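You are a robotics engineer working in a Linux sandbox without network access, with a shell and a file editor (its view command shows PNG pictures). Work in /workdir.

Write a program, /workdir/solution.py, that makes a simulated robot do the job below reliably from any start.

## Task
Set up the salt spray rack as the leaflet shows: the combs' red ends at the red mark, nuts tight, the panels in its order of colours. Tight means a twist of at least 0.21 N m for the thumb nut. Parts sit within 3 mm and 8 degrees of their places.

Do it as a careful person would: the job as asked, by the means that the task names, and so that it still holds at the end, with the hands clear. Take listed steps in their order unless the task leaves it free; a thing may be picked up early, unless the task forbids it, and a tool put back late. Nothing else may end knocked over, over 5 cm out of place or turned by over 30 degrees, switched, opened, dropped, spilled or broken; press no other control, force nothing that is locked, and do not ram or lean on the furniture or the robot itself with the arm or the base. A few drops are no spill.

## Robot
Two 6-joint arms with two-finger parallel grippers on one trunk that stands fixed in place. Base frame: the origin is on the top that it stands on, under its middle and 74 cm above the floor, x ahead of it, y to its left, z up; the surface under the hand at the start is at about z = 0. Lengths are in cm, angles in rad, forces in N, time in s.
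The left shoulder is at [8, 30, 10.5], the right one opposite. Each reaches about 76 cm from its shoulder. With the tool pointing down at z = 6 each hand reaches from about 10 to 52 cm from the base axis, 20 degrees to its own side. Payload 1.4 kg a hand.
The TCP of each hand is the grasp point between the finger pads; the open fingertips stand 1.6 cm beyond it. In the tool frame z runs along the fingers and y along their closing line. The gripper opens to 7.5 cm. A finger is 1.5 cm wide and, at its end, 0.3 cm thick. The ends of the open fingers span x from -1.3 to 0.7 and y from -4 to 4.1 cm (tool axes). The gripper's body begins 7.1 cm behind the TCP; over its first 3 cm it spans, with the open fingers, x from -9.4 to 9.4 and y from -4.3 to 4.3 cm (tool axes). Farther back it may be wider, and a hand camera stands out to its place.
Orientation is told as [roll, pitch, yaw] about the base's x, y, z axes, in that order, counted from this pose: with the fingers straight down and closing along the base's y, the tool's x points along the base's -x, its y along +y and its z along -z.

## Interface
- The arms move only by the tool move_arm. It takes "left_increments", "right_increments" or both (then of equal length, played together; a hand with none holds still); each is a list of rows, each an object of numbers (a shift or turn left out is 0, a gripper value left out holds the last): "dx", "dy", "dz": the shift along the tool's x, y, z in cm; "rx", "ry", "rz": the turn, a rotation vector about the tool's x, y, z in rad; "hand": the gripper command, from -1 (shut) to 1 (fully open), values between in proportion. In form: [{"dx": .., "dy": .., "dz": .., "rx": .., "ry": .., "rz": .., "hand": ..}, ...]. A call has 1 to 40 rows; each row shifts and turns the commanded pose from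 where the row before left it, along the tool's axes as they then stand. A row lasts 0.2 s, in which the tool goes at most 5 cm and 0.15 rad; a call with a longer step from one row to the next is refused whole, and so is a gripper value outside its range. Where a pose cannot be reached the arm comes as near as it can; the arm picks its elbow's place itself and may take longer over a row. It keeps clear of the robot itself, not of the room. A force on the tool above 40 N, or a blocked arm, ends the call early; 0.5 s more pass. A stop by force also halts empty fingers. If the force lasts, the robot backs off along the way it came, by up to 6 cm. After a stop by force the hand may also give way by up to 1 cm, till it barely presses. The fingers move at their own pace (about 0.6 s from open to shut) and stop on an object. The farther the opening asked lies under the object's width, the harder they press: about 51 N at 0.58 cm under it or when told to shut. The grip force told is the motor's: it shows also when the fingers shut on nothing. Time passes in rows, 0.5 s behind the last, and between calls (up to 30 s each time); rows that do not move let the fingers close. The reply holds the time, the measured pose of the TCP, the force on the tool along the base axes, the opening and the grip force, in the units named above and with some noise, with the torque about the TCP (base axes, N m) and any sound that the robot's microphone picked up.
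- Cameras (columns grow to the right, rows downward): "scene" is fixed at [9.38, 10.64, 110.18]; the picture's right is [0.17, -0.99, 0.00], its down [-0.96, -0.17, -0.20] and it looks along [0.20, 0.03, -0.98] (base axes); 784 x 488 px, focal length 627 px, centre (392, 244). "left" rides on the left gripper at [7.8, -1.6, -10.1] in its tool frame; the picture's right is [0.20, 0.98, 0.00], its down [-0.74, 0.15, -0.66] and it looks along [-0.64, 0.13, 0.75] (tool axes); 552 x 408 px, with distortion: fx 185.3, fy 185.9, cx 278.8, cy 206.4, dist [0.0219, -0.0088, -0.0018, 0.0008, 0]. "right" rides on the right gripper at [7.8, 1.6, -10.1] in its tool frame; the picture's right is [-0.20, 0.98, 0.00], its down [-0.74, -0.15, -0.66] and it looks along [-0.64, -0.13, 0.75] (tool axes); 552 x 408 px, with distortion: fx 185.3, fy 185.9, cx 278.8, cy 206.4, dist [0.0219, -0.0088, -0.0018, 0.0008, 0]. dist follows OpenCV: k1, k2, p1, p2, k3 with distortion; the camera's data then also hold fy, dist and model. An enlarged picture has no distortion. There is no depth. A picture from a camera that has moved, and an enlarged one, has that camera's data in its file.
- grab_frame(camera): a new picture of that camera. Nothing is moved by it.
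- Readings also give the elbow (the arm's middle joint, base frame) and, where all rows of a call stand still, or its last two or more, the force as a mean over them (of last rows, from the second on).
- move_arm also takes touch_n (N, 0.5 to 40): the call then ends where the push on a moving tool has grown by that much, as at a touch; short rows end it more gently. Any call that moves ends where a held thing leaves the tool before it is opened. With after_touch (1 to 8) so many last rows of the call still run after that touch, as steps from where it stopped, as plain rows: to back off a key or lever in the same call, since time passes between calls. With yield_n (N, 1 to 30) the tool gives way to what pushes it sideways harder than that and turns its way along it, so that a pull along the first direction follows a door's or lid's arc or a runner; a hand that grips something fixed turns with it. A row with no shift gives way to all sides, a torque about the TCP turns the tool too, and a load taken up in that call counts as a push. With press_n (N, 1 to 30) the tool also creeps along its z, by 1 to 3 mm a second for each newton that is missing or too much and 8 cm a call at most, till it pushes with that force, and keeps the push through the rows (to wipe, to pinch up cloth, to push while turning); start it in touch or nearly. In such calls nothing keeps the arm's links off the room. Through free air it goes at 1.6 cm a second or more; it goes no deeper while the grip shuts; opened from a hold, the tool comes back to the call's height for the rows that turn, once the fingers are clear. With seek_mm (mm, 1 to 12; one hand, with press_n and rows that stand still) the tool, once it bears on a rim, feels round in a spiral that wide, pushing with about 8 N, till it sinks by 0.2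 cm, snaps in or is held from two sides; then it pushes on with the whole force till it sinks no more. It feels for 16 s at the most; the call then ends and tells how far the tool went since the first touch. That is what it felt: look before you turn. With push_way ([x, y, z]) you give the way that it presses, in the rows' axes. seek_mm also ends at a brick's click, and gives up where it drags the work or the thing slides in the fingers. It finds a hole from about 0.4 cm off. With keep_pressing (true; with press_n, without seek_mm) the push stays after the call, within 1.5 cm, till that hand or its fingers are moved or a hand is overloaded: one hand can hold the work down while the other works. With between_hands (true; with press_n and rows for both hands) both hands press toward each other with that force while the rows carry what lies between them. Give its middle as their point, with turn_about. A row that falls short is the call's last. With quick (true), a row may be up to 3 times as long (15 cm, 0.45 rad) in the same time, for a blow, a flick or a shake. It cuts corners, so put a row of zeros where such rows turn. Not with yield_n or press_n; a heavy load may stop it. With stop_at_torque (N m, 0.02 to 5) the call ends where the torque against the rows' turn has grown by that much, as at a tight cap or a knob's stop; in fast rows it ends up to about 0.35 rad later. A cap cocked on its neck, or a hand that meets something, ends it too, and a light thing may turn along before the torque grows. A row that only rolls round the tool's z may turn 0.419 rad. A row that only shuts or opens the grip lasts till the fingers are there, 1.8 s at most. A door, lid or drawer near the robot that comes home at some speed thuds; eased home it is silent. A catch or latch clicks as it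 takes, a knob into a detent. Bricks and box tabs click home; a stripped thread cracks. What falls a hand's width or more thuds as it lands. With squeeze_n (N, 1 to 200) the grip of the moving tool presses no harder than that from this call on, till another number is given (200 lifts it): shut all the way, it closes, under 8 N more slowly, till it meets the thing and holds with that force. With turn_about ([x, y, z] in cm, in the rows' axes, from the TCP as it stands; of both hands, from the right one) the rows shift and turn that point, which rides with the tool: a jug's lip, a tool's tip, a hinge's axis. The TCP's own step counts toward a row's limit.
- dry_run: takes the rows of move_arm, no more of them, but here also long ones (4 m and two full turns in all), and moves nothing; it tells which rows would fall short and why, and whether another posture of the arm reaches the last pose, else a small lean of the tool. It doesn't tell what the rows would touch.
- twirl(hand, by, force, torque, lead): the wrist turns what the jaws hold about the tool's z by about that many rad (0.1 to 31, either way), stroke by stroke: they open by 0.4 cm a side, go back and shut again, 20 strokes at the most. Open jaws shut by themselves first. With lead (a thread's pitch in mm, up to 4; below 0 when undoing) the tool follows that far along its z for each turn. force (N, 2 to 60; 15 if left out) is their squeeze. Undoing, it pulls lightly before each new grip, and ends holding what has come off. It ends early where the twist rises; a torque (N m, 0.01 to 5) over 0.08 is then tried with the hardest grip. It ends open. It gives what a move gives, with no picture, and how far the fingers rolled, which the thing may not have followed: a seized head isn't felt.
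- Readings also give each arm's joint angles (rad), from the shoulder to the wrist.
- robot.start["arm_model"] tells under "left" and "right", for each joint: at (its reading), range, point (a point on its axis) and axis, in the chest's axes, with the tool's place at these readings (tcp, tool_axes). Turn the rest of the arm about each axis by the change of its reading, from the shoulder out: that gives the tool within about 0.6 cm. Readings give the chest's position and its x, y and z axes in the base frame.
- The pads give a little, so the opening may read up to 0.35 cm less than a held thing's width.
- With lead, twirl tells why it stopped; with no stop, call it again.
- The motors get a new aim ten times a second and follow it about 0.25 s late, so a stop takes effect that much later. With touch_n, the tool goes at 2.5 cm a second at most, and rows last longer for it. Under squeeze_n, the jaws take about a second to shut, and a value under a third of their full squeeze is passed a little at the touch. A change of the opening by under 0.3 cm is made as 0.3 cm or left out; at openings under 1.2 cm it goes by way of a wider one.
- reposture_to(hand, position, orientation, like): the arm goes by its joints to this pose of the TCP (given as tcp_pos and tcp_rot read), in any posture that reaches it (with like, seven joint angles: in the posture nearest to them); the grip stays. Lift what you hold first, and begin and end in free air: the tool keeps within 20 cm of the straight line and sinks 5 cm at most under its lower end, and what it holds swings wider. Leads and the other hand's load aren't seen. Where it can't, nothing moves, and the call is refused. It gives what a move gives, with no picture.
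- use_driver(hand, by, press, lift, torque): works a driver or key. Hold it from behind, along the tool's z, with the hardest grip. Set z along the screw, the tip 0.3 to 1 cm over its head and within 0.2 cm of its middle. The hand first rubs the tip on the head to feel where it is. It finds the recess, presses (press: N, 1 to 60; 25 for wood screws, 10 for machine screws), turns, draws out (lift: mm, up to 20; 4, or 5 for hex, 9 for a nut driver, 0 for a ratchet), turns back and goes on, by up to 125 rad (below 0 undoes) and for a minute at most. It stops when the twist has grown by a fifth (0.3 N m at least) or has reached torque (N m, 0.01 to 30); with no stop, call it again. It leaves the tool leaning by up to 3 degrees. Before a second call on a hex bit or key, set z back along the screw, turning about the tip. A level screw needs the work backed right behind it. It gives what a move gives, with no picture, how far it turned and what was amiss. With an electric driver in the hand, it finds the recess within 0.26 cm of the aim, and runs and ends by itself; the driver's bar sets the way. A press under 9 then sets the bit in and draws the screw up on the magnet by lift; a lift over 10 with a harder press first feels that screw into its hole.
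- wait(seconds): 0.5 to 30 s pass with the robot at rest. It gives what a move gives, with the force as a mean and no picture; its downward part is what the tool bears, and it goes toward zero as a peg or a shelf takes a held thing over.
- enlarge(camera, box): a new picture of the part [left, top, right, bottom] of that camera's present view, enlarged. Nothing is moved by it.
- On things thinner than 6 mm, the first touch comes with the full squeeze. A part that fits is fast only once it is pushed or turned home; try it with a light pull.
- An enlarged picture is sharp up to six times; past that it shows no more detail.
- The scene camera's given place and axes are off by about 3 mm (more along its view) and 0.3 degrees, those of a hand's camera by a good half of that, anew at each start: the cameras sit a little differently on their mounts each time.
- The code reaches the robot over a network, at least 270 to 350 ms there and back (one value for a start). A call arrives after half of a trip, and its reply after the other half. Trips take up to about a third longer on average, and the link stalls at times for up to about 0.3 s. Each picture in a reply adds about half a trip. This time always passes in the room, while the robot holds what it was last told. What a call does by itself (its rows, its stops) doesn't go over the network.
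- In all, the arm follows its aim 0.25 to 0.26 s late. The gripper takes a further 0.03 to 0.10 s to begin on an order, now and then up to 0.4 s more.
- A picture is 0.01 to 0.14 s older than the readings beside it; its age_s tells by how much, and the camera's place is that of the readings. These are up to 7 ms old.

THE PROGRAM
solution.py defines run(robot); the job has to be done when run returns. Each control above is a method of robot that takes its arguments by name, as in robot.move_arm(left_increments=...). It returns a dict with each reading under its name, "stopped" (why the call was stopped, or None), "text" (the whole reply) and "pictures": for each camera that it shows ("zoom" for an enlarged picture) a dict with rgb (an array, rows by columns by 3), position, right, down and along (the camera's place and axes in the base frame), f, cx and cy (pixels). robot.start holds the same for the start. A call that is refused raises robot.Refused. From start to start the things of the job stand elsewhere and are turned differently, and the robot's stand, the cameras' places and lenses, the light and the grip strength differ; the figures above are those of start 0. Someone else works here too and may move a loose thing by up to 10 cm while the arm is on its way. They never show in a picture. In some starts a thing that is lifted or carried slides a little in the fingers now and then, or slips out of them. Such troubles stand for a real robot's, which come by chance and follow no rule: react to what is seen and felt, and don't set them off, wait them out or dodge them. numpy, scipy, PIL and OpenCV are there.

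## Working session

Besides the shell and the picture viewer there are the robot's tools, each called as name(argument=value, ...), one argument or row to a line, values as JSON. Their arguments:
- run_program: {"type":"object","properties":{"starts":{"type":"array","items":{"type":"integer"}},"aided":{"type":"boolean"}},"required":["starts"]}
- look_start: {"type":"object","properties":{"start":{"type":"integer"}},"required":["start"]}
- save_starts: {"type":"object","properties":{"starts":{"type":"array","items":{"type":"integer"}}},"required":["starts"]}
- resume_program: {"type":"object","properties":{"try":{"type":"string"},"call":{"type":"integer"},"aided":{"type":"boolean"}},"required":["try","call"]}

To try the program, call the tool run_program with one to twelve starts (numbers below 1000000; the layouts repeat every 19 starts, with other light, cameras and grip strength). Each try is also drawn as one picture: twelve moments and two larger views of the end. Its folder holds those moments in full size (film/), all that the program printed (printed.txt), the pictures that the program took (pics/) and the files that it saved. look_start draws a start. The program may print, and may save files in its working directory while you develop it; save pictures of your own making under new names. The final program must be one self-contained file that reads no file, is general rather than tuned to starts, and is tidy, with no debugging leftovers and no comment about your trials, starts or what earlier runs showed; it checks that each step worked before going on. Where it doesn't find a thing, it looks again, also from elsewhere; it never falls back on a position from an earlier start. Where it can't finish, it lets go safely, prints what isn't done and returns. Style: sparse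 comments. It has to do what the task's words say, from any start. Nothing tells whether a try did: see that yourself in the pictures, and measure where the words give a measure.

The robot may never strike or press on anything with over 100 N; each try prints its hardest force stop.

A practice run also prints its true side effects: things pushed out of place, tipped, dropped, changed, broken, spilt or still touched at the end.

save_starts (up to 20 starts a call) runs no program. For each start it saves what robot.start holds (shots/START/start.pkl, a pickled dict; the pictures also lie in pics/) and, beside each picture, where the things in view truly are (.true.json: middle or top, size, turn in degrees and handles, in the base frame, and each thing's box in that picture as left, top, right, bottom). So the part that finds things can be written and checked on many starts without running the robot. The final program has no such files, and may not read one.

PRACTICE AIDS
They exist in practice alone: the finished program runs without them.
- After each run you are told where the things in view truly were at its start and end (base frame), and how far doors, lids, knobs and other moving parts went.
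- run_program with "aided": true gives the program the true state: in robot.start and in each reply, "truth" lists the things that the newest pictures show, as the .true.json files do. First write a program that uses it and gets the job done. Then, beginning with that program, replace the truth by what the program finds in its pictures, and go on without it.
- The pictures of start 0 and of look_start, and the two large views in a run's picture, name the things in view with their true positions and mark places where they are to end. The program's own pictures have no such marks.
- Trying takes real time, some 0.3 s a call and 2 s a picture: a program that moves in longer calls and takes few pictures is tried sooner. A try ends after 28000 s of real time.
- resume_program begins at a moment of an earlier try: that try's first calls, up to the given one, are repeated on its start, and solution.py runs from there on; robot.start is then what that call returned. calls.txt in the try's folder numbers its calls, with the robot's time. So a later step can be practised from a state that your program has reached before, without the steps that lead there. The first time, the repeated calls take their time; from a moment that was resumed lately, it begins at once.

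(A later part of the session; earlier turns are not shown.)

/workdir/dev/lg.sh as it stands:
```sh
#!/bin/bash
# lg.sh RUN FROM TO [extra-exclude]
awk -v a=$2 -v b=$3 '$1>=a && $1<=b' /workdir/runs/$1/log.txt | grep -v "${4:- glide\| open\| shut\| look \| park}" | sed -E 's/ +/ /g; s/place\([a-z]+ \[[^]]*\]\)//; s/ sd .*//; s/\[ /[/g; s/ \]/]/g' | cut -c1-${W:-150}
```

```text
truly, at the end (base frame, cm): rack base middle [31.2, 22.8, 2.5], turned -87.0 degrees; slotted comb middle [25.3, 22.4, 3.0], turned -87.0 degrees; clamp bar middle [30.1, -1.2, 0.5], turned 163.0 degrees; slotted comb middle [29.7, 22.6, 3.0], turned -87.0 degrees; clamp bar middle [38.4, -1.5, 0.5], turned 76.0 degrees; silver test panel middle [27.2, 53.3, 5.6], turned -62.0 degrees; red test panel middle [29.7, 61.7, 0.2], turned -64.0 degrees; gold test panel middle [32.4, 40.6, 2.0], turned 118.0 degrees; blue test panel middle [27.4, 20.1, 6.9], turned -87.0 degrees; black test panel middle [39.1, 69.1, 0.1], turned 49.0 degrees; green test panel middle [34.1, 55.0, 0.1], turned -13.0 degrees; fog cylinder middle [15.4, 16.3, 5.0], turned 50.0 degrees; fog funnel middle [15.4, -11.2, 3.9], turned 86.0 degrees; fog cylinder middle [27.5, -26.2, 5.0], turned -126.0 degrees; fog funnel middle [32.0, -11.8, 3.9], turned -96.0 degrees; thumb nut middle [24.6, -8.8, 0.8], turned 171.0 degrees
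trying anew: the left arm was stopped: stopped in row 10 (left hand): the held thing left the tool; the commanded pose is now the measured one
the comb has left the hand
trying anew: dropped
the green panel has left the hand
trying anew: no way to bring the green panel to its place
trying anew: no way to bring the green panel to its place
trying anew: no way to bring the green panel to its place
trying anew: no way to bring the green panel to its place
trying anew: no way to bring the green panel to its place
skipped green panel 242
trying anew: dropped
the black panel has left the hand
trying anew: no way to bring the black panel to its place
trying anew: no way to bring the black panel to its place
trying anew: no way to bring the black panel to its place
trying anew: no way to bring the black panel to its place
trying anew: no way to bring the black panel to its place
skipped black panel 318
trying anew: dropped
the blue panel has left the hand
trying anew: the left arm was stopped: stopped in row 7 (left hand): the held thing left the tool; the commanded pose is now the measured one
the blue panel has left the hand
trying anew: dropped
the gold panel has left the hand
trying anew: the fingers missed the gold panel
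trying anew: the fingers missed the gold panel
trying anew: the gold panel is not where it was
trying anew: the fingers missed the gold panel
trying anew: the fingers missed the gold panel
skipped gold panel 592
trying anew: dropped
the red panel has left the hand
trying anew: the fingers missed the red panel
trying anew: the fingers missed the red panel
trying anew: the fingers missed the red panel
trying anew: the fingers missed the red panel
trying anew: no way to bring the red panel to its place
skipped red panel 783
trying anew: the base or a silver panel is not found
trying anew: the base or a silver panel is not found
trying anew: the base or a silver panel is not found
trying anew: the base or a silver panel is not found
trying anew: the base or a silver panel is not found
trying anew: the base or a silver panel is not found
skipped silver panel 1173
the green panel does not sit well
the black panel does not sit well
the blue panel does not sit well
the gold panel does not sit well
the red panel does not sit well
the silver panel does not sit well

start 7: the program ran to its end; ended at 1188 s after 816 calls; force stops 0; side effects: fog panel1 is still touched; picture: runs/048_start7/film.png
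truly, at the start (base frame, cm): rack base middle [22.1, -24.6, 2.5], turned -92.0 degrees; slotted comb middle [42.4, 6.2, 1.6], turned -109.0 degrees; clamp bar middle [44.8, -66.7, 0.5], turned -70.0 degrees; slotted comb middle [46.5, -32.7, 1.6], turned -91.0 degrees; clamp bar middle [11.1, -60.9, 0.5], turned -67.0 degrees; silver test panel middle [28.3, 5.5, 5.6], turned -79.0 degrees; red test panel middle [26.1, 17.3, 5.6], turned -79.0 degrees; gold test panel middle [29.7, -2.3, 5.6], turned -79.0 degrees; blue test panel middle [26.8, 13.4, 5.6], turned -79.0 degrees; black test panel middle [28.9, 1.9, 5.6], turned -79.0 degrees; green test panel middle [27.5, 9.5, 5.6], turned -79.0 degrees; fog cylinder middle [34.5, -47.8, 5.0], turned -109.0 degrees; fog funnel middle [39.3, -35.4, 3.9], turned -97.0 degrees; fog cylinder middle [31.2, -74.1, 5.0], turned -176.0 degrees; fog funnel middle [41.0, -71.7, 1.6], turned -55.0 degrees; thumb nut middle [6.8, -48.8, 0.8], turned 27.0 degrees
truly, at the end (base frame, cm): rack base middle [22.1, -24.6, 2.5], turned -92.0 degrees; slotted comb middle [16.2, -24.3, 3.0], turned -92.0 degrees; clamp bar middle [44.8, -66.7, 0.5], turned -70.0 degrees; slotted comb middle [20.6, -24.5, 3.0], turned -92.0 degrees; clamp bar middle [11.1, -60.9, 0.5], turned -67.0 degrees; silver test panel middle [18.7, -16.3, 6.9], turned 88.0 degrees; red test panel middle [19.1, -19.8, 6.9], turned 88.0 degrees; gold test panel middle [18.5, -23.3, 6.9], turned -92.0 degrees; blue test panel middle [26.8, 13.4, 5.6], turned -79.0 degrees; black test panel middle [18.2, -30.3, 6.9], turned -92.0 degrees; green test panel middle [18.1, -33.8, 6.9], turned -92.0 degrees; fog cylinder middle [34.5, -47.8, 5.0], turned -109.0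 degrees; fog funnel middle [39.3, -35.4, 3.9], turned -97.0 degrees; fog cylinder middle [31.2, -74.1, 5.0], turned -176.0 degrees; fog funnel middle [41.0, -71.7, 1.6], turned -55.0 degrees; thumb nut middle [6.8, -48.8, 0.8], turned 27.0 degrees
trying anew: dropped
trying anew: dropped
the black panel has left the hand
trying anew: dropped
the gold panel has left the hand
trying anew: the right arm was stopped: stopped in row 4 (right hand): the held thing left the tool; the commanded pose is now the measured one
the gold panel has left the hand
trying anew: dropped
the silver panel has left the hand
trying anew: dropped
the red panel has left the hand
trying anew: the fingers missed the red panel
trying anew: the left arm was stopped: stopped in row 3 (left hand): the held thing left the tool; the commanded pose is now the measured one
the red panel has left the hand
trying anew: the left arm was stopped: stopped in row 5 (left hand): the held thing left the tool; the commanded pose is now the measured one
the red panel has left the hand
trying anew: the red panel is not seen in its place
trying anew: the right arm would fall short
skipped red panel 816
exit 816

start 9: the program ran to its end; ended at 1316 s after 856 calls; force stops 0; side effects: fog panel0 was dropped, not set down; fog panel5 was dropped, not set down; fog panel4 was dropped, not set down; fog panel2 was dropped, not set down; picture: runs/048_start9/film.png
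truly, at the start (base frame, cm): rack base middle [24.8, 32.4, 2.5], turned -92.0 degrees; slotted comb middle [40.7, 47.7, 1.6], turned -91.0 degrees; clamp bar middle [24.1, 3.0, 0.5], turned 94.0 degrees; slotted comb middle [36.9, 10.8, 1.6], turned -91.0 degrees; clamp bar middle [1.6, 15.7, 0.5], turned -75.0 degrees; silver test panel middle [27.2, 61.6, 5.6], turned -83.0 degrees; red test panel middle [25.8, 73.5, 5.6], turned -83.0 degrees; gold test panel middle [28.1, 53.6, 5.6], turned -83.0 degrees; blue test panel middle [26.3, 69.5, 5.6], turned -83.0 degrees; black test panel middle [27.6, 57.9, 5.6], turned -83.0 degrees; green test panel middle [26.8, 65.5, 5.6], turned -83.0 degrees; fog cylinder middle [48.0, -1.9, 5.0], turned 171.0 degrees; fog funnel middle [18.1, -19.5, 3.9], turned -11.0 degrees; fog cylinder middle [39.5, -21.6, 5.0], turned -32.0 degrees; thumb nut middle [12.1, 2.1, 0.8], turned 42.0 degrees; thumb nut middle [22.8, -7.2, 0.8], turned 32.0 degrees
truly, at the end (base frame, cm): rack base middle [27.6, 29.7, 2.5], turned -143.0 degrees; slotted comb middle [25.4, 32.5, 2.5], turned -155.0 degrees; clamp bar middle [24.1, 3.0, 0.5], turned 94.0 degrees; slotted comb middle [25.3, 33.1, 3.7], turned -154.0 degrees; clamp bar middle [1.6, 15.7, 0.5], turned -75.0 degrees; silver test panel middle [34.4, 31.9, 5.5], turned 5.0 degrees; red test panel middle [33.2, 80.3, 0.1], turned 77.0 degrees; gold test panel middle [28.1, 28.9, 5.3], turned -175.0 degrees; blue test panel middle [24.9, 27.7, 5.4], turned -175.0 degrees; black test panel middle [35.8, 61.6, 0.1], turned -26.0 degrees; green test panel middle [18.9, 25.1, 5.4], turned 7.0 degrees; fog cylinder middle [48.0, -1.9, 5.0], turned 171.0 degrees; fog funnel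 middle [18.1, -19.5, 3.9], turned -11.0 degrees; fog cylinder middle [39.5, -21.6, 5.0], turned -32.0 degrees; fog funnel middle [28.7, 6.9, 3.9], turned 134.0 degrees; thumb nut middle [12.1, 2.1, 0.8], turned 42.0 degrees
trying anew: dropped
the green panel has left the hand
trying anew: dropped
the black panel has left the hand
trying anew: no way to bring the black panel to its place
trying anew: no way to bring the black panel to its place
trying anew: no way to bring the black panel to its place
trying anew: no way to bring the black panel to its place
trying anew: no way to bring the black panel to its place
skipped black panel 259
trying anew: dropped
the blue panel has left the hand
trying anew: dropped
the gold panel has left the hand
trying anew: dropped
the red panel has left the hand
trying anew: no way to bring the red panel to its place
trying anew: no way to bring the red panel to its place
trying anew: no way to bring the red panel to its place
trying anew: no way to bring the red panel to its place
trying anew: no way to bring the red panel to its place
skipped red panel 596
trying anew: dropped
the silver panel has left the hand
trying anew: the silver panel is not where it was
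trying anew: no way to bring the silver panel to its place
trying anew: the silver panel is not where it was
the black panel does not sit well
the red panel does not sit well
the green panel has left the hand
the green panel does not sit well

start 10: the program crashed; ended at 1279 s after 897 calls; force stops 0; side effects: none; picture: runs/048_start10/film.png
truly, at the start (base frame, cm): rack base middle [30.9, -10.6, 2.5], turned -91.0 degrees; slotted comb middle [47.4, -1.1, 1.6], turned -91.0 degrees; clamp bar middle [24.1, -50.0, 0.5], turned -3.0 degrees; slotted comb middle [43.4, -21.7, 1.6], turned -87.0 degrees; clamp bar middle [45.1, -48.6, 0.5], turned 67.0 degrees; silver test panel middle [26.1, 19.5, 5.6], turned -73.0 degrees; red test panel middle [22.5, 31.0, 5.6], turned -73.0 degrees; gold test panel middle [28.5, 11.9, 5.6], turned -73.0 degrees; blue test panel middle [23.7, 27.2, 5.6], turned -73.0 degrees; black test panel middle [27.2, 16.0, 5.6], turned -73.0 degrees; green test panel middle [24.9, 23.3, 5.6], turned -73.0 degrees; fog cylinder middle [14.8, 2.9, 5.0], turned 15.0 degrees; fog funnel middle [22.7, -34.9, 3.9], turned -150.0 degrees; fog cylinder middle [14.2, -59.6, 5.0], turned 164.0 degrees; fog funnel middle [35.5, -58.2, 3.9], turned 49.0 degrees; thumb nut middle [17.2, -44.9, 0.8], turned -37.0 degrees
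truly, at the end (base frame, cm): rack base middle [25.2, -0.9, 2.5], turned -1.0 degrees; slotted comb middle [23.3, -4.8, 3.4], turned 32.0 degrees; clamp bar middle [24.1, -50.0, 0.5], turned -3.0 degrees; slotted comb middle [23.6, -3.9, 2.4], turned -2.0 degrees; clamp bar middle [45.1, -48.6, 0.5], turned 67.0 degrees; silver test panel middle [19.4, -16.4, 0.3], turned 50.0 degrees; red test panel middle [15.9, 21.9, 0.1], turned 162.0 degrees; gold test panel middle [25.2, -10.4, 5.1], turned 51.0 degrees; blue test panel middle [29.9, 26.3, 1.3], turned 18.0 degrees; black test panel middle [31.7, 27.6, 1.1], turned 18.0 degrees; green test panel middle [28.5, -14.7, 0.9], turned -126.0 degrees; fog cylinder middle [6.9, 5.2, 5.0], turned -9.0 degrees; fog funnel middle [22.7, -34.9, 3.9], turned -150.0 degrees; fog cylinder middle [14.2, -59.6, 5.0], turned 164.0 degrees; fog funnel middle [35.5, -58.2, 3.9], turned 49.0 degrees; thumb nut middle [17.2, -44.9, 0.8], turned -37.0 degrees
trying anew: the right arm would fall short
trying anew: dropped
the gold panel has left the hand
trying anew: dropped
the red panel has left the hand
trying anew: dropped
the blue panel has left the hand
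trying anew: dropped
the green panel has left the hand
trying anew: the fingers missed the green panel
trying anew: the fingers missed the green panel
trying anew: the fingers missed the green panel
trying anew: the fingers missed the green panel
trying anew: the fingers missed the green panel
skipped green panel 641
trying anew: dropped
the silver panel has left the hand
trying anew: the silver panel is not where it was
trying anew: the fingers missed the silver panel
trying anew: the fingers missed the silver panel
trying anew: the fingers missed the silver panel
trying anew: the fingers missed the silver panel
skipped silver panel 766
the green panel does not sit well
the silver panel does not sit well
Traceback (most recent call last):
  File "solution.py", line 2773, in run
    job.inspect()
    ~~~~~~~~~~~^^
  File "solution.py", line 2682, in g
    try: r = f(self, *a, **k)
             ~^^^^^^^^^^^^^^^
  File "solution.py", line 2584, in inspect
    self.look_at(apply(self.base.pose, np.array([[x, -1, 5]]))[0], 12)
                       ^^^^^^^^^^^^^^
  File "solution.py", line 1040, in pose
    raise Trouble(f"the {self} is lost")
<run_path>.Trouble: the base is lost

start 11: the program ran to its end; ended at 961 s after 644 calls; force stops 0; side effects: fog panel2 is still touched; fog panel3 is still touched; picture: runs/048_start11/film.png
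truly, at the start (base frame, cm): rack base middle [26.8, -18.6, 2.5], turned -80.0 degrees; slotted comb middle [51.9, -11.0, 1.6], turned -89.0 degrees; clamp bar middle [25.6, -44.0, 0.5], turned 60.0 degrees; slotted comb middle [47.0, -38.9, 1.6], turned -86.0 degrees; clamp bar middle [43.3, -72.7, 0.5], turned -171.0 degrees; silver test panel middle [20.5, 10.2, 5.6], turned -81.0 degrees; red test panel middle [18.5, 22.0, 5.6], turned -81.0 degrees; gold test panel middle [21.8, 2.3, 5.6], turned -81.0 degrees; blue test panel middle [19.2, 18.1, 5.6], turned -81.0 degrees; black test panel middle [21.1, 6.6, 5.6], turned -81.0 degrees; green test panel middle [19.9, 14.1, 5.6], turned -81.0 degrees; fog cylinder middle [40.6, -43.2, 5.0], turned -145.0 degrees; fog funnel middle [27.1, -53.4, 3.9], turned 153.0 degrees; fog cylinder middle [13.2, -50.8, 5.0], turned -168.0 degrees; fog funnel middle [39.3, -72.3, 3.9], turned -57.0 degrees; thumb nut middle [3.5, -50.5, 0.8], turned 148.0 degrees
truly, at the end (base frame, cm): rack base middle [26.8, -18.6, 2.5], turned -80.0 degrees; slotted comb middle [21.0, -19.7, 3.0], turned -80.0 degrees; clamp bar middle [25.6, -44.0, 0.5], turned 60.0 degrees; slotted comb middle [25.4, -18.9, 3.0], turned -80.0 degrees; clamp bar middle [43.3, -72.7, 0.5], turned -171.0 degrees; silver test panel middle [15.4, 3.1, 0.1], turned 99.0 degrees; red test panel middle [13.7, 15.3, 0.1], turned 96.0 degrees; gold test panel middle [19.5, 0.3, 37.4], turned -79.0 degrees; blue test panel middle [19.2, 0.7, 37.4], turned -80.0 degrees; black test panel middle [42.0, 13.2, 0.1], turned 22.0 degrees; green test panel middle [25.0, -28.5, 6.9], turned 100.0 degrees; fog cylinder middle [40.6, -43.2, 5.0], turned -145.0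 degrees; fog funnel middle [27.1, -53.4, 3.9], turned 153.0 degrees; fog cylinder middle [13.2, -50.8, 5.0], turned -168.0 degrees; fog funnel middle [39.3, -72.3, 3.9], turned -57.0 degrees; thumb nut middle [3.5, -50.5, 0.8], turned 148.0 degrees
trying anew: dropped
the green panel has left the hand
trying anew: the green panel is not where it was
trying anew: the green panel is not where it was
trying anew: the green panel is not where it was
trying anew: dropped
the black panel has left the hand
trying anew: the black panel is not where it was
trying anew: the fingers missed the black panel
trying anew: the fingers missed the black panel
trying anew: the fingers missed the black panel
trying anew: the black panel is not where it was
skipped black panel 382
trying anew: dropped
the gold panel has left the hand
trying anew: the gold panel is not seen in its place
trying anew: the gold panel is not where it was
trying anew: the block is not where it was
trying anew: the block is not where it was
trying anew: no clear way for the right arm
trying anew: the right arm does not get there
trying anew: the left arm does not get there
skipped gold panel 644
exit 644

start 13: the program ran to its end; ended at 1306 s after 918 calls; force stops 0; side effects: fog panel3 was dropped, not set down; fog panel0 was dropped, not set down; fog panel2 was dropped, not set down; fog panel5 was dropped, not set down; picture: runs/048_start13/film.png
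truly, at the start (base frame, cm): rack base middle [32.1, -20.1, 2.5], turned -88.0 degrees; slotted comb middle [43.9, -1.8, 1.6], turned -88.0 degrees; clamp bar middle [39.0, -44.4, 0.5], turned 99.0 degrees; slotted comb middle [46.2, -35.5, 1.6], turned -88.0 degrees; clamp bar middle [18.6, -25.9, 0.5], turned -178.0 degrees; silver test panel middle [20.0, 10.6, 5.6], turned -108.0 degrees; red test panel middle [23.7, 22.0, 5.6], turned -108.0 degrees; gold test panel middle [17.6, 2.9, 5.6], turned -108.0 degrees; blue test panel middle [22.5, 18.2, 5.6], turned -108.0 degrees; black test panel middle [18.9, 7.1, 5.6], turned -108.0 degrees; green test panel middle [21.3, 14.4, 5.6], turned -108.0 degrees; fog cylinder middle [45.3, -62.9, 5.0], turned 73.0 degrees; fog funnel middle [28.5, -47.6, 3.9], turned 165.0 degrees; fog cylinder middle [17.4, -67.9, 5.0], turned 136.0 degrees; fog funnel middle [16.2, -52.4, 3.9], turned -94.0 degrees; thumb nut middle [9.8, -52.6, 0.8], turned 91.0 degrees
truly, at the end (base frame, cm): rack base middle [32.1, -20.1, 2.5], turned -88.0 degrees; slotted comb middle [26.2, -20.4, 3.0], turned -88.0 degrees; clamp bar middle [39.0, -44.4, 0.5], turned 99.0 degrees; slotted comb middle [30.6, -20.2, 3.0], turned -88.0 degrees; clamp bar middle [18.6, -25.9, 0.5], turned -178.0 degrees; silver test panel middle [28.2, -12.2, 6.9], turned 92.0 degrees; red test panel middle [28.3, 25.1, 1.6], turned -108.0 degrees; gold test panel middle [28.4, -19.2, 6.9], turned -88.0 degrees; blue test panel middle [28.8, -22.7, 6.9], turned -88.0 degrees; black test panel middle [28.6, -26.2, 6.9], turned -88.0 degrees; green test panel middle [28.8, -29.7, 6.9], turned -88.0 degrees; fog cylinder middle [45.3, -62.9, 5.0], turned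 73.0 degrees; fog funnel middle [28.5, -47.6, 3.9], turned 165.0 degrees; fog cylinder middle [17.4, -67.9, 5.0], turned 136.0 degrees; fog funnel middle [16.2, -52.4, 3.9], turned -94.0 degrees; thumb nut middle [9.8, -52.6, 0.8], turned 91.0 degrees
trying anew: dropped
the gold panel has left the hand
trying anew: the gold panel is not where it was
trying anew: dropped
the silver panel has left the hand
trying anew: dropped
the red panel has left the hand
trying anew: the fingers missed the red panel
trying anew: the red panel is not where it was
trying anew: the fingers missed the red panel
trying anew: the fingers missed the red panel
trying anew: the fingers missed the red panel
skipped red panel 458
trying anew: dropped
the black panel has left the hand
trying anew: dropped
the blue panel has left the hand
trying anew: the blue panel is not seen in its place
trying anew: dropped
the green panel has left the hand
trying anew: the fingers missed the green panel
trying anew: the green panel is not where it was
the red panel does not sit well
the blue panel does not sit well

start 15: the program ran to its end; ended at 3972 s after 2276 calls; force stops 0; side effects: none; picture: runs/048_start15/film.png
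truly, at the start (base frame, cm): rack base middle [20.1, -5.6, 2.5], turned 88.0 degrees; slotted comb middle [48.0, 7.4, 1.6], turned -87.0 degrees; slotted comb middle [44.5, -17.5, 1.6], turned -90.0 degrees; clamp bar middle [21.5, -26.6, 0.5], turned -121.0 degrees; silver test panel middle [34.1, 23.2, 5.6], turned -81.0 degrees; red test panel middle [32.3, 35.1, 5.6], turned -81.0 degrees; gold test panel middle [35.3, 15.3, 5.6], turned -81.0 degrees; blue test panel middle [32.9, 31.1, 5.6], turned -81.0 degrees; black test panel middle [34.6, 19.6, 5.6], turned -81.0 degrees; green test panel middle [33.5, 27.2, 5.6], turned -81.0 degrees; fog cylinder middle [36.9, 3.5, 5.0], turned -44.0 degrees; fog funnel middle [25.7, -50.9, 3.9], turned 155.0 degrees; fog cylinder middle [36.2, -7.9, 5.0], turned -30.0 degrees; fog funnel middle [37.9, -27.9, 3.9], turned -23.0 degrees; thumb nut middle [21.9, -36.7, 0.8], turned -104.0 degrees; thumb nut middle [18.7, -43.6, 0.8], turned 65.0 degrees
truly, at the end (base frame, cm): rack base middle [20.1, -5.6, 2.5], turned 88.0 degrees; slotted comb middle [25.0, -6.0, 2.5], turned 88.0 degrees; clamp bar middle [56.1, -44.9, 0.5], turned -51.0 degrees; slotted comb middle [21.5, -5.7, 3.0], turned 88.0 degrees; clamp bar middle [21.5, -26.6, 0.5], turned -121.0 degrees; silver test panel middle [25.9, 4.2, 4.6], turned -136.0 degrees; gold test panel middle [25.7, 16.6, 0.1], turned -45.0 degrees; black test panel middle [23.9, 0.6, 7.7], turned -92.0 degrees; green test panel middle [42.7, 23.6, 0.1], turned 178.0 degrees; fog cylinder middle [36.9, 3.5, 5.0], turned -44.0 degrees; fog funnel middle [25.7, -50.9, 3.9], turned 155.0 degrees; fog cylinder middle [36.2, -7.9, 5.0], turned -30.0 degrees; fog funnel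 middle [37.9, -27.9, 3.9], turned -23.0 degrees; thumb nut middle [21.9, -36.7, 0.8], turned -104.0 degrees; thumb nut middle [18.7, -43.6, 0.8], turned 65.0 degrees; funnel stand middle [32.3, -37.1, 2.5], turned -97.0 degrees
trying anew: dropped
the green panel has left the hand
trying anew: no way to bring the green panel to its place
trying anew: no way to bring the green panel to its place
trying anew: no way to bring the green panel to its place
trying anew: no way to bring the green panel to its place
trying anew: no way to bring the green panel to its place
skipped green panel 222
trying anew: dropped
the black panel has left the hand
trying anew: the fingers missed the black panel
trying anew: the black panel is not where it was
trying anew: the fingers missed the black panel
trying anew: the base or a blue panel is not found
trying anew: the base or a blue panel is not found
trying anew: the base or a blue panel is not found
trying anew: the base or a blue panel is not found
trying anew: the base or a blue panel is not found
trying anew: the base or a blue panel is not found
skipped blue panel 956
trying anew: the base or a gold panel is not found
trying anew: the base or a gold panel is not found
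trying anew: the base or a gold panel is not found
trying anew: the base or a gold panel is not found
trying anew: the base or a gold panel is not found
trying anew: the base or a gold panel is not found
skipped gold panel 1357
trying anew: the base or a red panel is not found
trying anew: the base or a red panel is not found
trying anew: the base or a red panel is not found
trying anew: the base or a red panel is not found
trying anew: the base or a red panel is not found
trying anew: the base or a red panel is not found
skipped red panel 1820
trying anew: the base or a silver panel is not found
trying anew: the base or a silver panel is not found
trying anew: the base or a silver panel is not found
trying anew: the base or a silver panel is not found
trying anew: the base or a silver panel is not found
trying anew: the base or a silver panel is not found
skipped silver panel 2242
the green panel does not sit well
the black panel does not sit well
the blue panel does not sit well
the gold panel does not sit well
the red panel does not sit well
the silver panel does not sit well

start 16: the program ran to its end; ended at 1340 s after 875 calls; force stops 0; side effects: none; picture: runs/048_start16/film.png
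truly, at the start (base frame, cm): rack base middle [20.2, -2.9, 2.5], turned 86.0 degrees; slotted comb middle [46.4, 18.8, 1.6], turned -101.0 degrees; clamp bar middle [33.2, -26.8, 0.5], turned 30.0 degrees; slotted comb middle [49.5, -30.0, 1.6], turned 87.0 degrees; clamp bar middle [41.6, -39.6, 0.5], turned 27.0 degrees; silver test panel middle [34.7, 28.3, 5.6], turned -89.0 degrees; red test panel middle [34.5, 40.3, 5.6], turned -89.0 degrees; gold test panel middle [34.8, 20.3, 5.6], turned -89.0 degrees; blue test panel middle [34.6, 36.3, 5.6], turned -89.0 degrees; black test panel middle [34.7, 24.7, 5.6], turned -89.0 degrees; green test panel middle [34.6, 32.3, 5.6], turned -89.0 degrees; fog cylinder middle [36.1, -5.5, 5.0], turned -102.0 degrees; fog funnel middle [30.6, -52.7, 3.9], turned -52.0 degrees; fog cylinder middle [34.8, -15.3, 5.0], turned -108.0 degrees; fog funnel middle [24.4, -27.8, 3.9], turned 161.0 degrees; thumb nut middle [26.8, -44.0, 0.8], turned -38.0 degrees
truly, at the end (base frame, cm): rack base middle [20.2, -2.9, 2.5], turned 86.0 degrees; slotted comb middle [21.8, -3.0, 3.0], turned 86.0 degrees; clamp bar middle [33.2, -26.8, 0.5], turned 30.0 degrees; slotted comb middle [26.1, -3.3, 3.0], turned 86.0 degrees; clamp bar middle [41.6, -39.6, 0.5], turned 27.0 degrees; silver test panel middle [23.5, -11.3, 6.9], turned 86.0 degrees; red test panel middle [48.0, 34.3, 0.1], turned 175.0 degrees; gold test panel middle [52.1, -9.8, 0.1], turned -86.0 degrees; blue test panel middle [24.2, -0.8, 6.9], turned -94.0 degrees; black test panel middle [24.4, 2.7, 6.9], turned -94.0 degrees; green test panel middle [24.7, 6.2, 6.9], turned 86.0 degrees; fog cylinder middle [36.1, -5.5, 5.0], turned -102.0 degrees; fog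 funnel middle [30.6, -52.7, 3.9], turned -52.0 degrees; fog cylinder middle [34.8, -15.3, 5.0], turned -108.0 degrees; fog funnel middle [24.4, -27.8, 3.9], turned 161.0 degrees; thumb nut middle [26.8, -44.0, 0.8], turned -38.0 degrees
trying anew: the fingers do not get round the comb
trying anew: dropped
the green panel has left the hand
trying anew: dropped
the black panel has left the hand
trying anew: no way to bring the black panel to its place
trying anew: dropped
the blue panel has left the hand
trying anew: no way to bring the blue panel to its place
trying anew: dropped
the gold panel has left the hand
trying anew: the gold panel is not where it was
trying anew: the gold panel is not where it was
trying anew: no way to bring the gold panel to its place
trying anew: no way to bring the gold panel to its place
trying anew: no way to bring the gold panel to its place
skipped gold panel 638
trying anew: dropped
the red panel has left the hand
trying anew: no way to bring the red panel to its place
trying anew: no way to bring the red panel to its place
trying anew: no way to bring the red panel to its place
trying anew: no way to bring the red panel to its place
trying anew: no way to bring the red panel to its place
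skipped red panel 695
trying anew: dropped
the silver panel has left the hand
the green panel does not sit well
the gold panel does not sit well
the red panel does not sit well

start 17: the program crashed; ended at 1301 s after 859 calls; force stops 0; side effects: fog panel3 was dropped, not set down; fog panel4 was dropped, not set down; fog panel0 was dropped, not set down; picture: runs/048_start17/film.png
truly, at the start (base frame, cm): rack base middle [25.5, 25.4, 2.5], turned -82.0 degrees; slotted comb middle [45.9, 47.4, 1.6], turned -100.0 degrees; clamp bar middle [48.3, 13.5, 0.5], turned -3.0 degrees; slotted comb middle [44.2, 5.6, 1.6], turned -92.0 degrees; clamp bar middle [7.1, -9.7, 0.5], turned 123.0 degrees; silver test panel middle [17.4, 54.0, 5.6], turned -88.0 degrees; red test panel middle [17.0, 66.0, 5.6], turned -88.0 degrees; gold test panel middle [17.7, 46.0, 5.6], turned -88.0 degrees; blue test panel middle [17.1, 62.0, 5.6], turned -88.0 degrees; black test panel middle [17.6, 50.3, 5.6], turned -88.0 degrees; green test panel middle [17.3, 58.0, 5.6], turned -88.0 degrees; fog cylinder middle [35.4, 0.6, 5.0], turned 0.0 degrees; fog funnel middle [27.2, 0.0, 3.9], turned 68.0 degrees; fog cylinder middle [46.1, -23.8, 5.0], turned -55.0 degrees; fog funnel middle [27.4, -19.0, 3.9], turned 102.0 degrees; thumb nut middle [16.1, -1.1, 0.8], turned -160.0 degrees
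truly, at the end (base frame, cm): rack base middle [25.5, 25.4, 2.5], turned -82.0 degrees; slotted comb middle [19.7, 24.5, 3.0], turned -82.0 degrees; clamp bar middle [48.3, 13.5, 0.5], turned -3.0 degrees; slotted comb middle [24.1, 25.2, 3.0], turned -82.0 degrees; clamp bar middle [7.1, -9.7, 0.5], turned 123.0 degrees; silver test panel middle [20.8, 32.9, 6.9], turned -82.0 degrees; red test panel middle [22.3, 22.5, 6.9], turned -82.0 degrees; gold test panel middle [21.8, 26.0, 6.9], turned -82.0 degrees; blue test panel middle [21.2, 29.4, 6.9], turned 98.0 degrees; black test panel middle [22.7, 19.0, 6.9], turned 98.0 degrees; green test panel middle [23.3, 15.6, 6.9], turned -82.0 degrees; fog cylinder middle [35.4, 0.6, 5.0], turned 0.0 degrees; fog funnel middle [27.2, 0.0, 3.9], turned 68.0 degrees; fog cylinder middle [46.1, -23.8, 5.0], turned -55.0 degrees; fog funnel middle [27.4, -19.0, 3.9], turned 102.0 degrees; thumb nut middle [16.1, -1.1, 0.8], turned -160.0 degrees
trying anew: dropped
the green panel has left the hand
trying anew: no way to bring the green panel to its place
trying anew: no way to bring the green panel to its place
trying anew: dropped
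the black panel has left the hand
trying anew: the left arm was stopped: stopped in row 5 (left hand): the held thing left the tool; the commanded pose is now the measured one
the black panel has left the hand
trying anew: the fingers missed the black panel
trying anew: the black panel is not where it was
trying anew: dropped
the blue panel has left the hand
trying anew: dropped
trying anew: the red panel is not where it was
trying anew: the red panel is not where it was
trying anew: dropped
the silver panel has left the hand
trying anew: the left arm was stopped: stopped in row 23 (left hand): the held thing left the tool; the commanded pose is now the measured one
the silver panel has left the hand
trying anew: the silver panel is not where it was
the green panel does not sit well
Traceback (most recent call last):
  File "solution.py", line 2773, in run
    job.inspect()
    ~~~~~~~~~~~^^
  File "solution.py", line 2682, in g
    try: r = f(self, *a, **k)
             ~^^^^^^^^^^^^^^^
  File "solution.py", line 2585, in inspect
    self.overview()
    ~~~~~~~~~~~~~^^
  File "solution.py", line 2575, in overview
    self.travel(arm, Q[away.argmax()])
    ~~~~~~~~~~~^^^^^^^^^^^^^^^^^^^^^^^
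  File "solution.py", line 2682, in g
    try: r = f(self, *a, **k)
             ~^^^^^^^^^^^^^^^
  File "solution.py", line 1912, in travel
    arm.follow(room.paced(room.route(arm.q, q)))
                          ~~~~~~~~~~^^^^^^^^^^
  File "solution.py", line 1548, in route
    raise Trouble(f"no clear way for the {self.arm.name} arm")
<run_path>.Trouble: no clear way for the left arm
```

```bash
cd /workdir/dev; for s in 4 10; do n=$(grep BEFORE ../runs/048_start$s/log.txt | head -1 | awk '{print $1}'); W=140 ./lg.sh 048_start$s $n 2000 ' open\| park\| look \|let_go\|check_hold\|resync\|look_at' | head -22; echo; done
```

```text
 801 1212s BEFORE red panel14 [-0.06 -0.12 0.01]
 801 1212s plan red panel14 [1.74 way(0.9 left f51 t1 o2.2) [[0. 0. 0.]]]
 801 1212s shift_over red panel14 way(0.9 left f51 t1 o2.2) 
 801 1212s grasp red panel14 way(0.9 left f51 t1 o2.2)
 804 1219s travel left [25.49 21.81 16.79] [-42. -12. 17. -11. 33. 37.]
 808 1224s glide left [27.6 23.88 12.16] [-35. -13. 29. -26. 32. 29.]
 811 1227s glide left [28.27 24.4 11.12] [-33. -13. 31. -30. 32. 26.]
 812 1229s settle 0.96
 813 1230s shut 200 -> 0.16
 813 1230s line_up left red panel14  . -0.12
 814 1230s = watch True [-0.04 -0.13 0.03] [-0.24 2.51 -0.19]
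 821 1243s settle 91.19
 822 1243s = watch True [-2.25 6.33 0.95] [21.6 8.68 35.72]
 837 1260s settle 131.89
 838 1260s = watch True [-2.45 6.98 0.28] [14.18 12.06 41.12]
 853 1277s settle 137.90
 854 1277s = watch True [-2.48 7.07 0.29] [14.22 11.77 40.64]
 864 1292s settle 139.93
 865 1292s = watch True [-2.52 7.16 0.31] [14.41 11.65 40.3]
 875 1307s settle 141.71
 876 1307s = watch True [-2.53 7.23 0.29] [14.51 11.47 39.91]
 877 1310s leave left red panel14 

 784 1145s BEFORE gold panel14 [-0.05 0.04 0.05]
 784 1145s plan gold panel14 [1.15 way(1.1 right f19 t1 o1.3) [[0. 0. 0.]]]
 784 1145s shift_over gold panel14 way(1.1 right f19 t1 o1.3) 
 784 1145s grasp gold panel14 way(1.1 right f19 t1 o1.3)
 787 1152s travel right [26.18 -14.24 17.18] [24. -12. 17. -24. 17. -27.]
 791 1157s glide right [26.81 -12.54 13.17] [27. -10. 24. -34. 16. -30.]
 793 1159s settle 0.63
 795 1161s glide right [27.18 -11.55 10.97] [29. -8. 28. -40. 16. -32.]
 795 1161s settle 0.52
 796 1162s shut 200 -> 0.14
 796 1162s line_up right gold panel14  . 0.04
 797 1162s = watch True [-0.05 0.04 -0.] [-0.21 2.54 0.35]
 812 1183s settle 17.18
 813 1183s = watch False [0.07 -1.23 0.44] [-2.98 0.86 -34.5]
 828 1199s settle 17.15
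 829 1199s = watch False [0.52 -1.04 0.38] [-2.4 0.06 -34.36]
 844 1215s settle 17.07
 845 1215s = watch False [0.81 -1.01 0.36] [-2.08 -0.43 -34.22]
 860 1232s settle 16.88
 861 1232s = watch False [0.81 -0.95 0.35] [-1.99 -0.45 -33.84]
 876 1248s settle 16.84
 877 1248s = watch False [0.87 -0.94 0.34] [-2. -0.45 -33.79]
```

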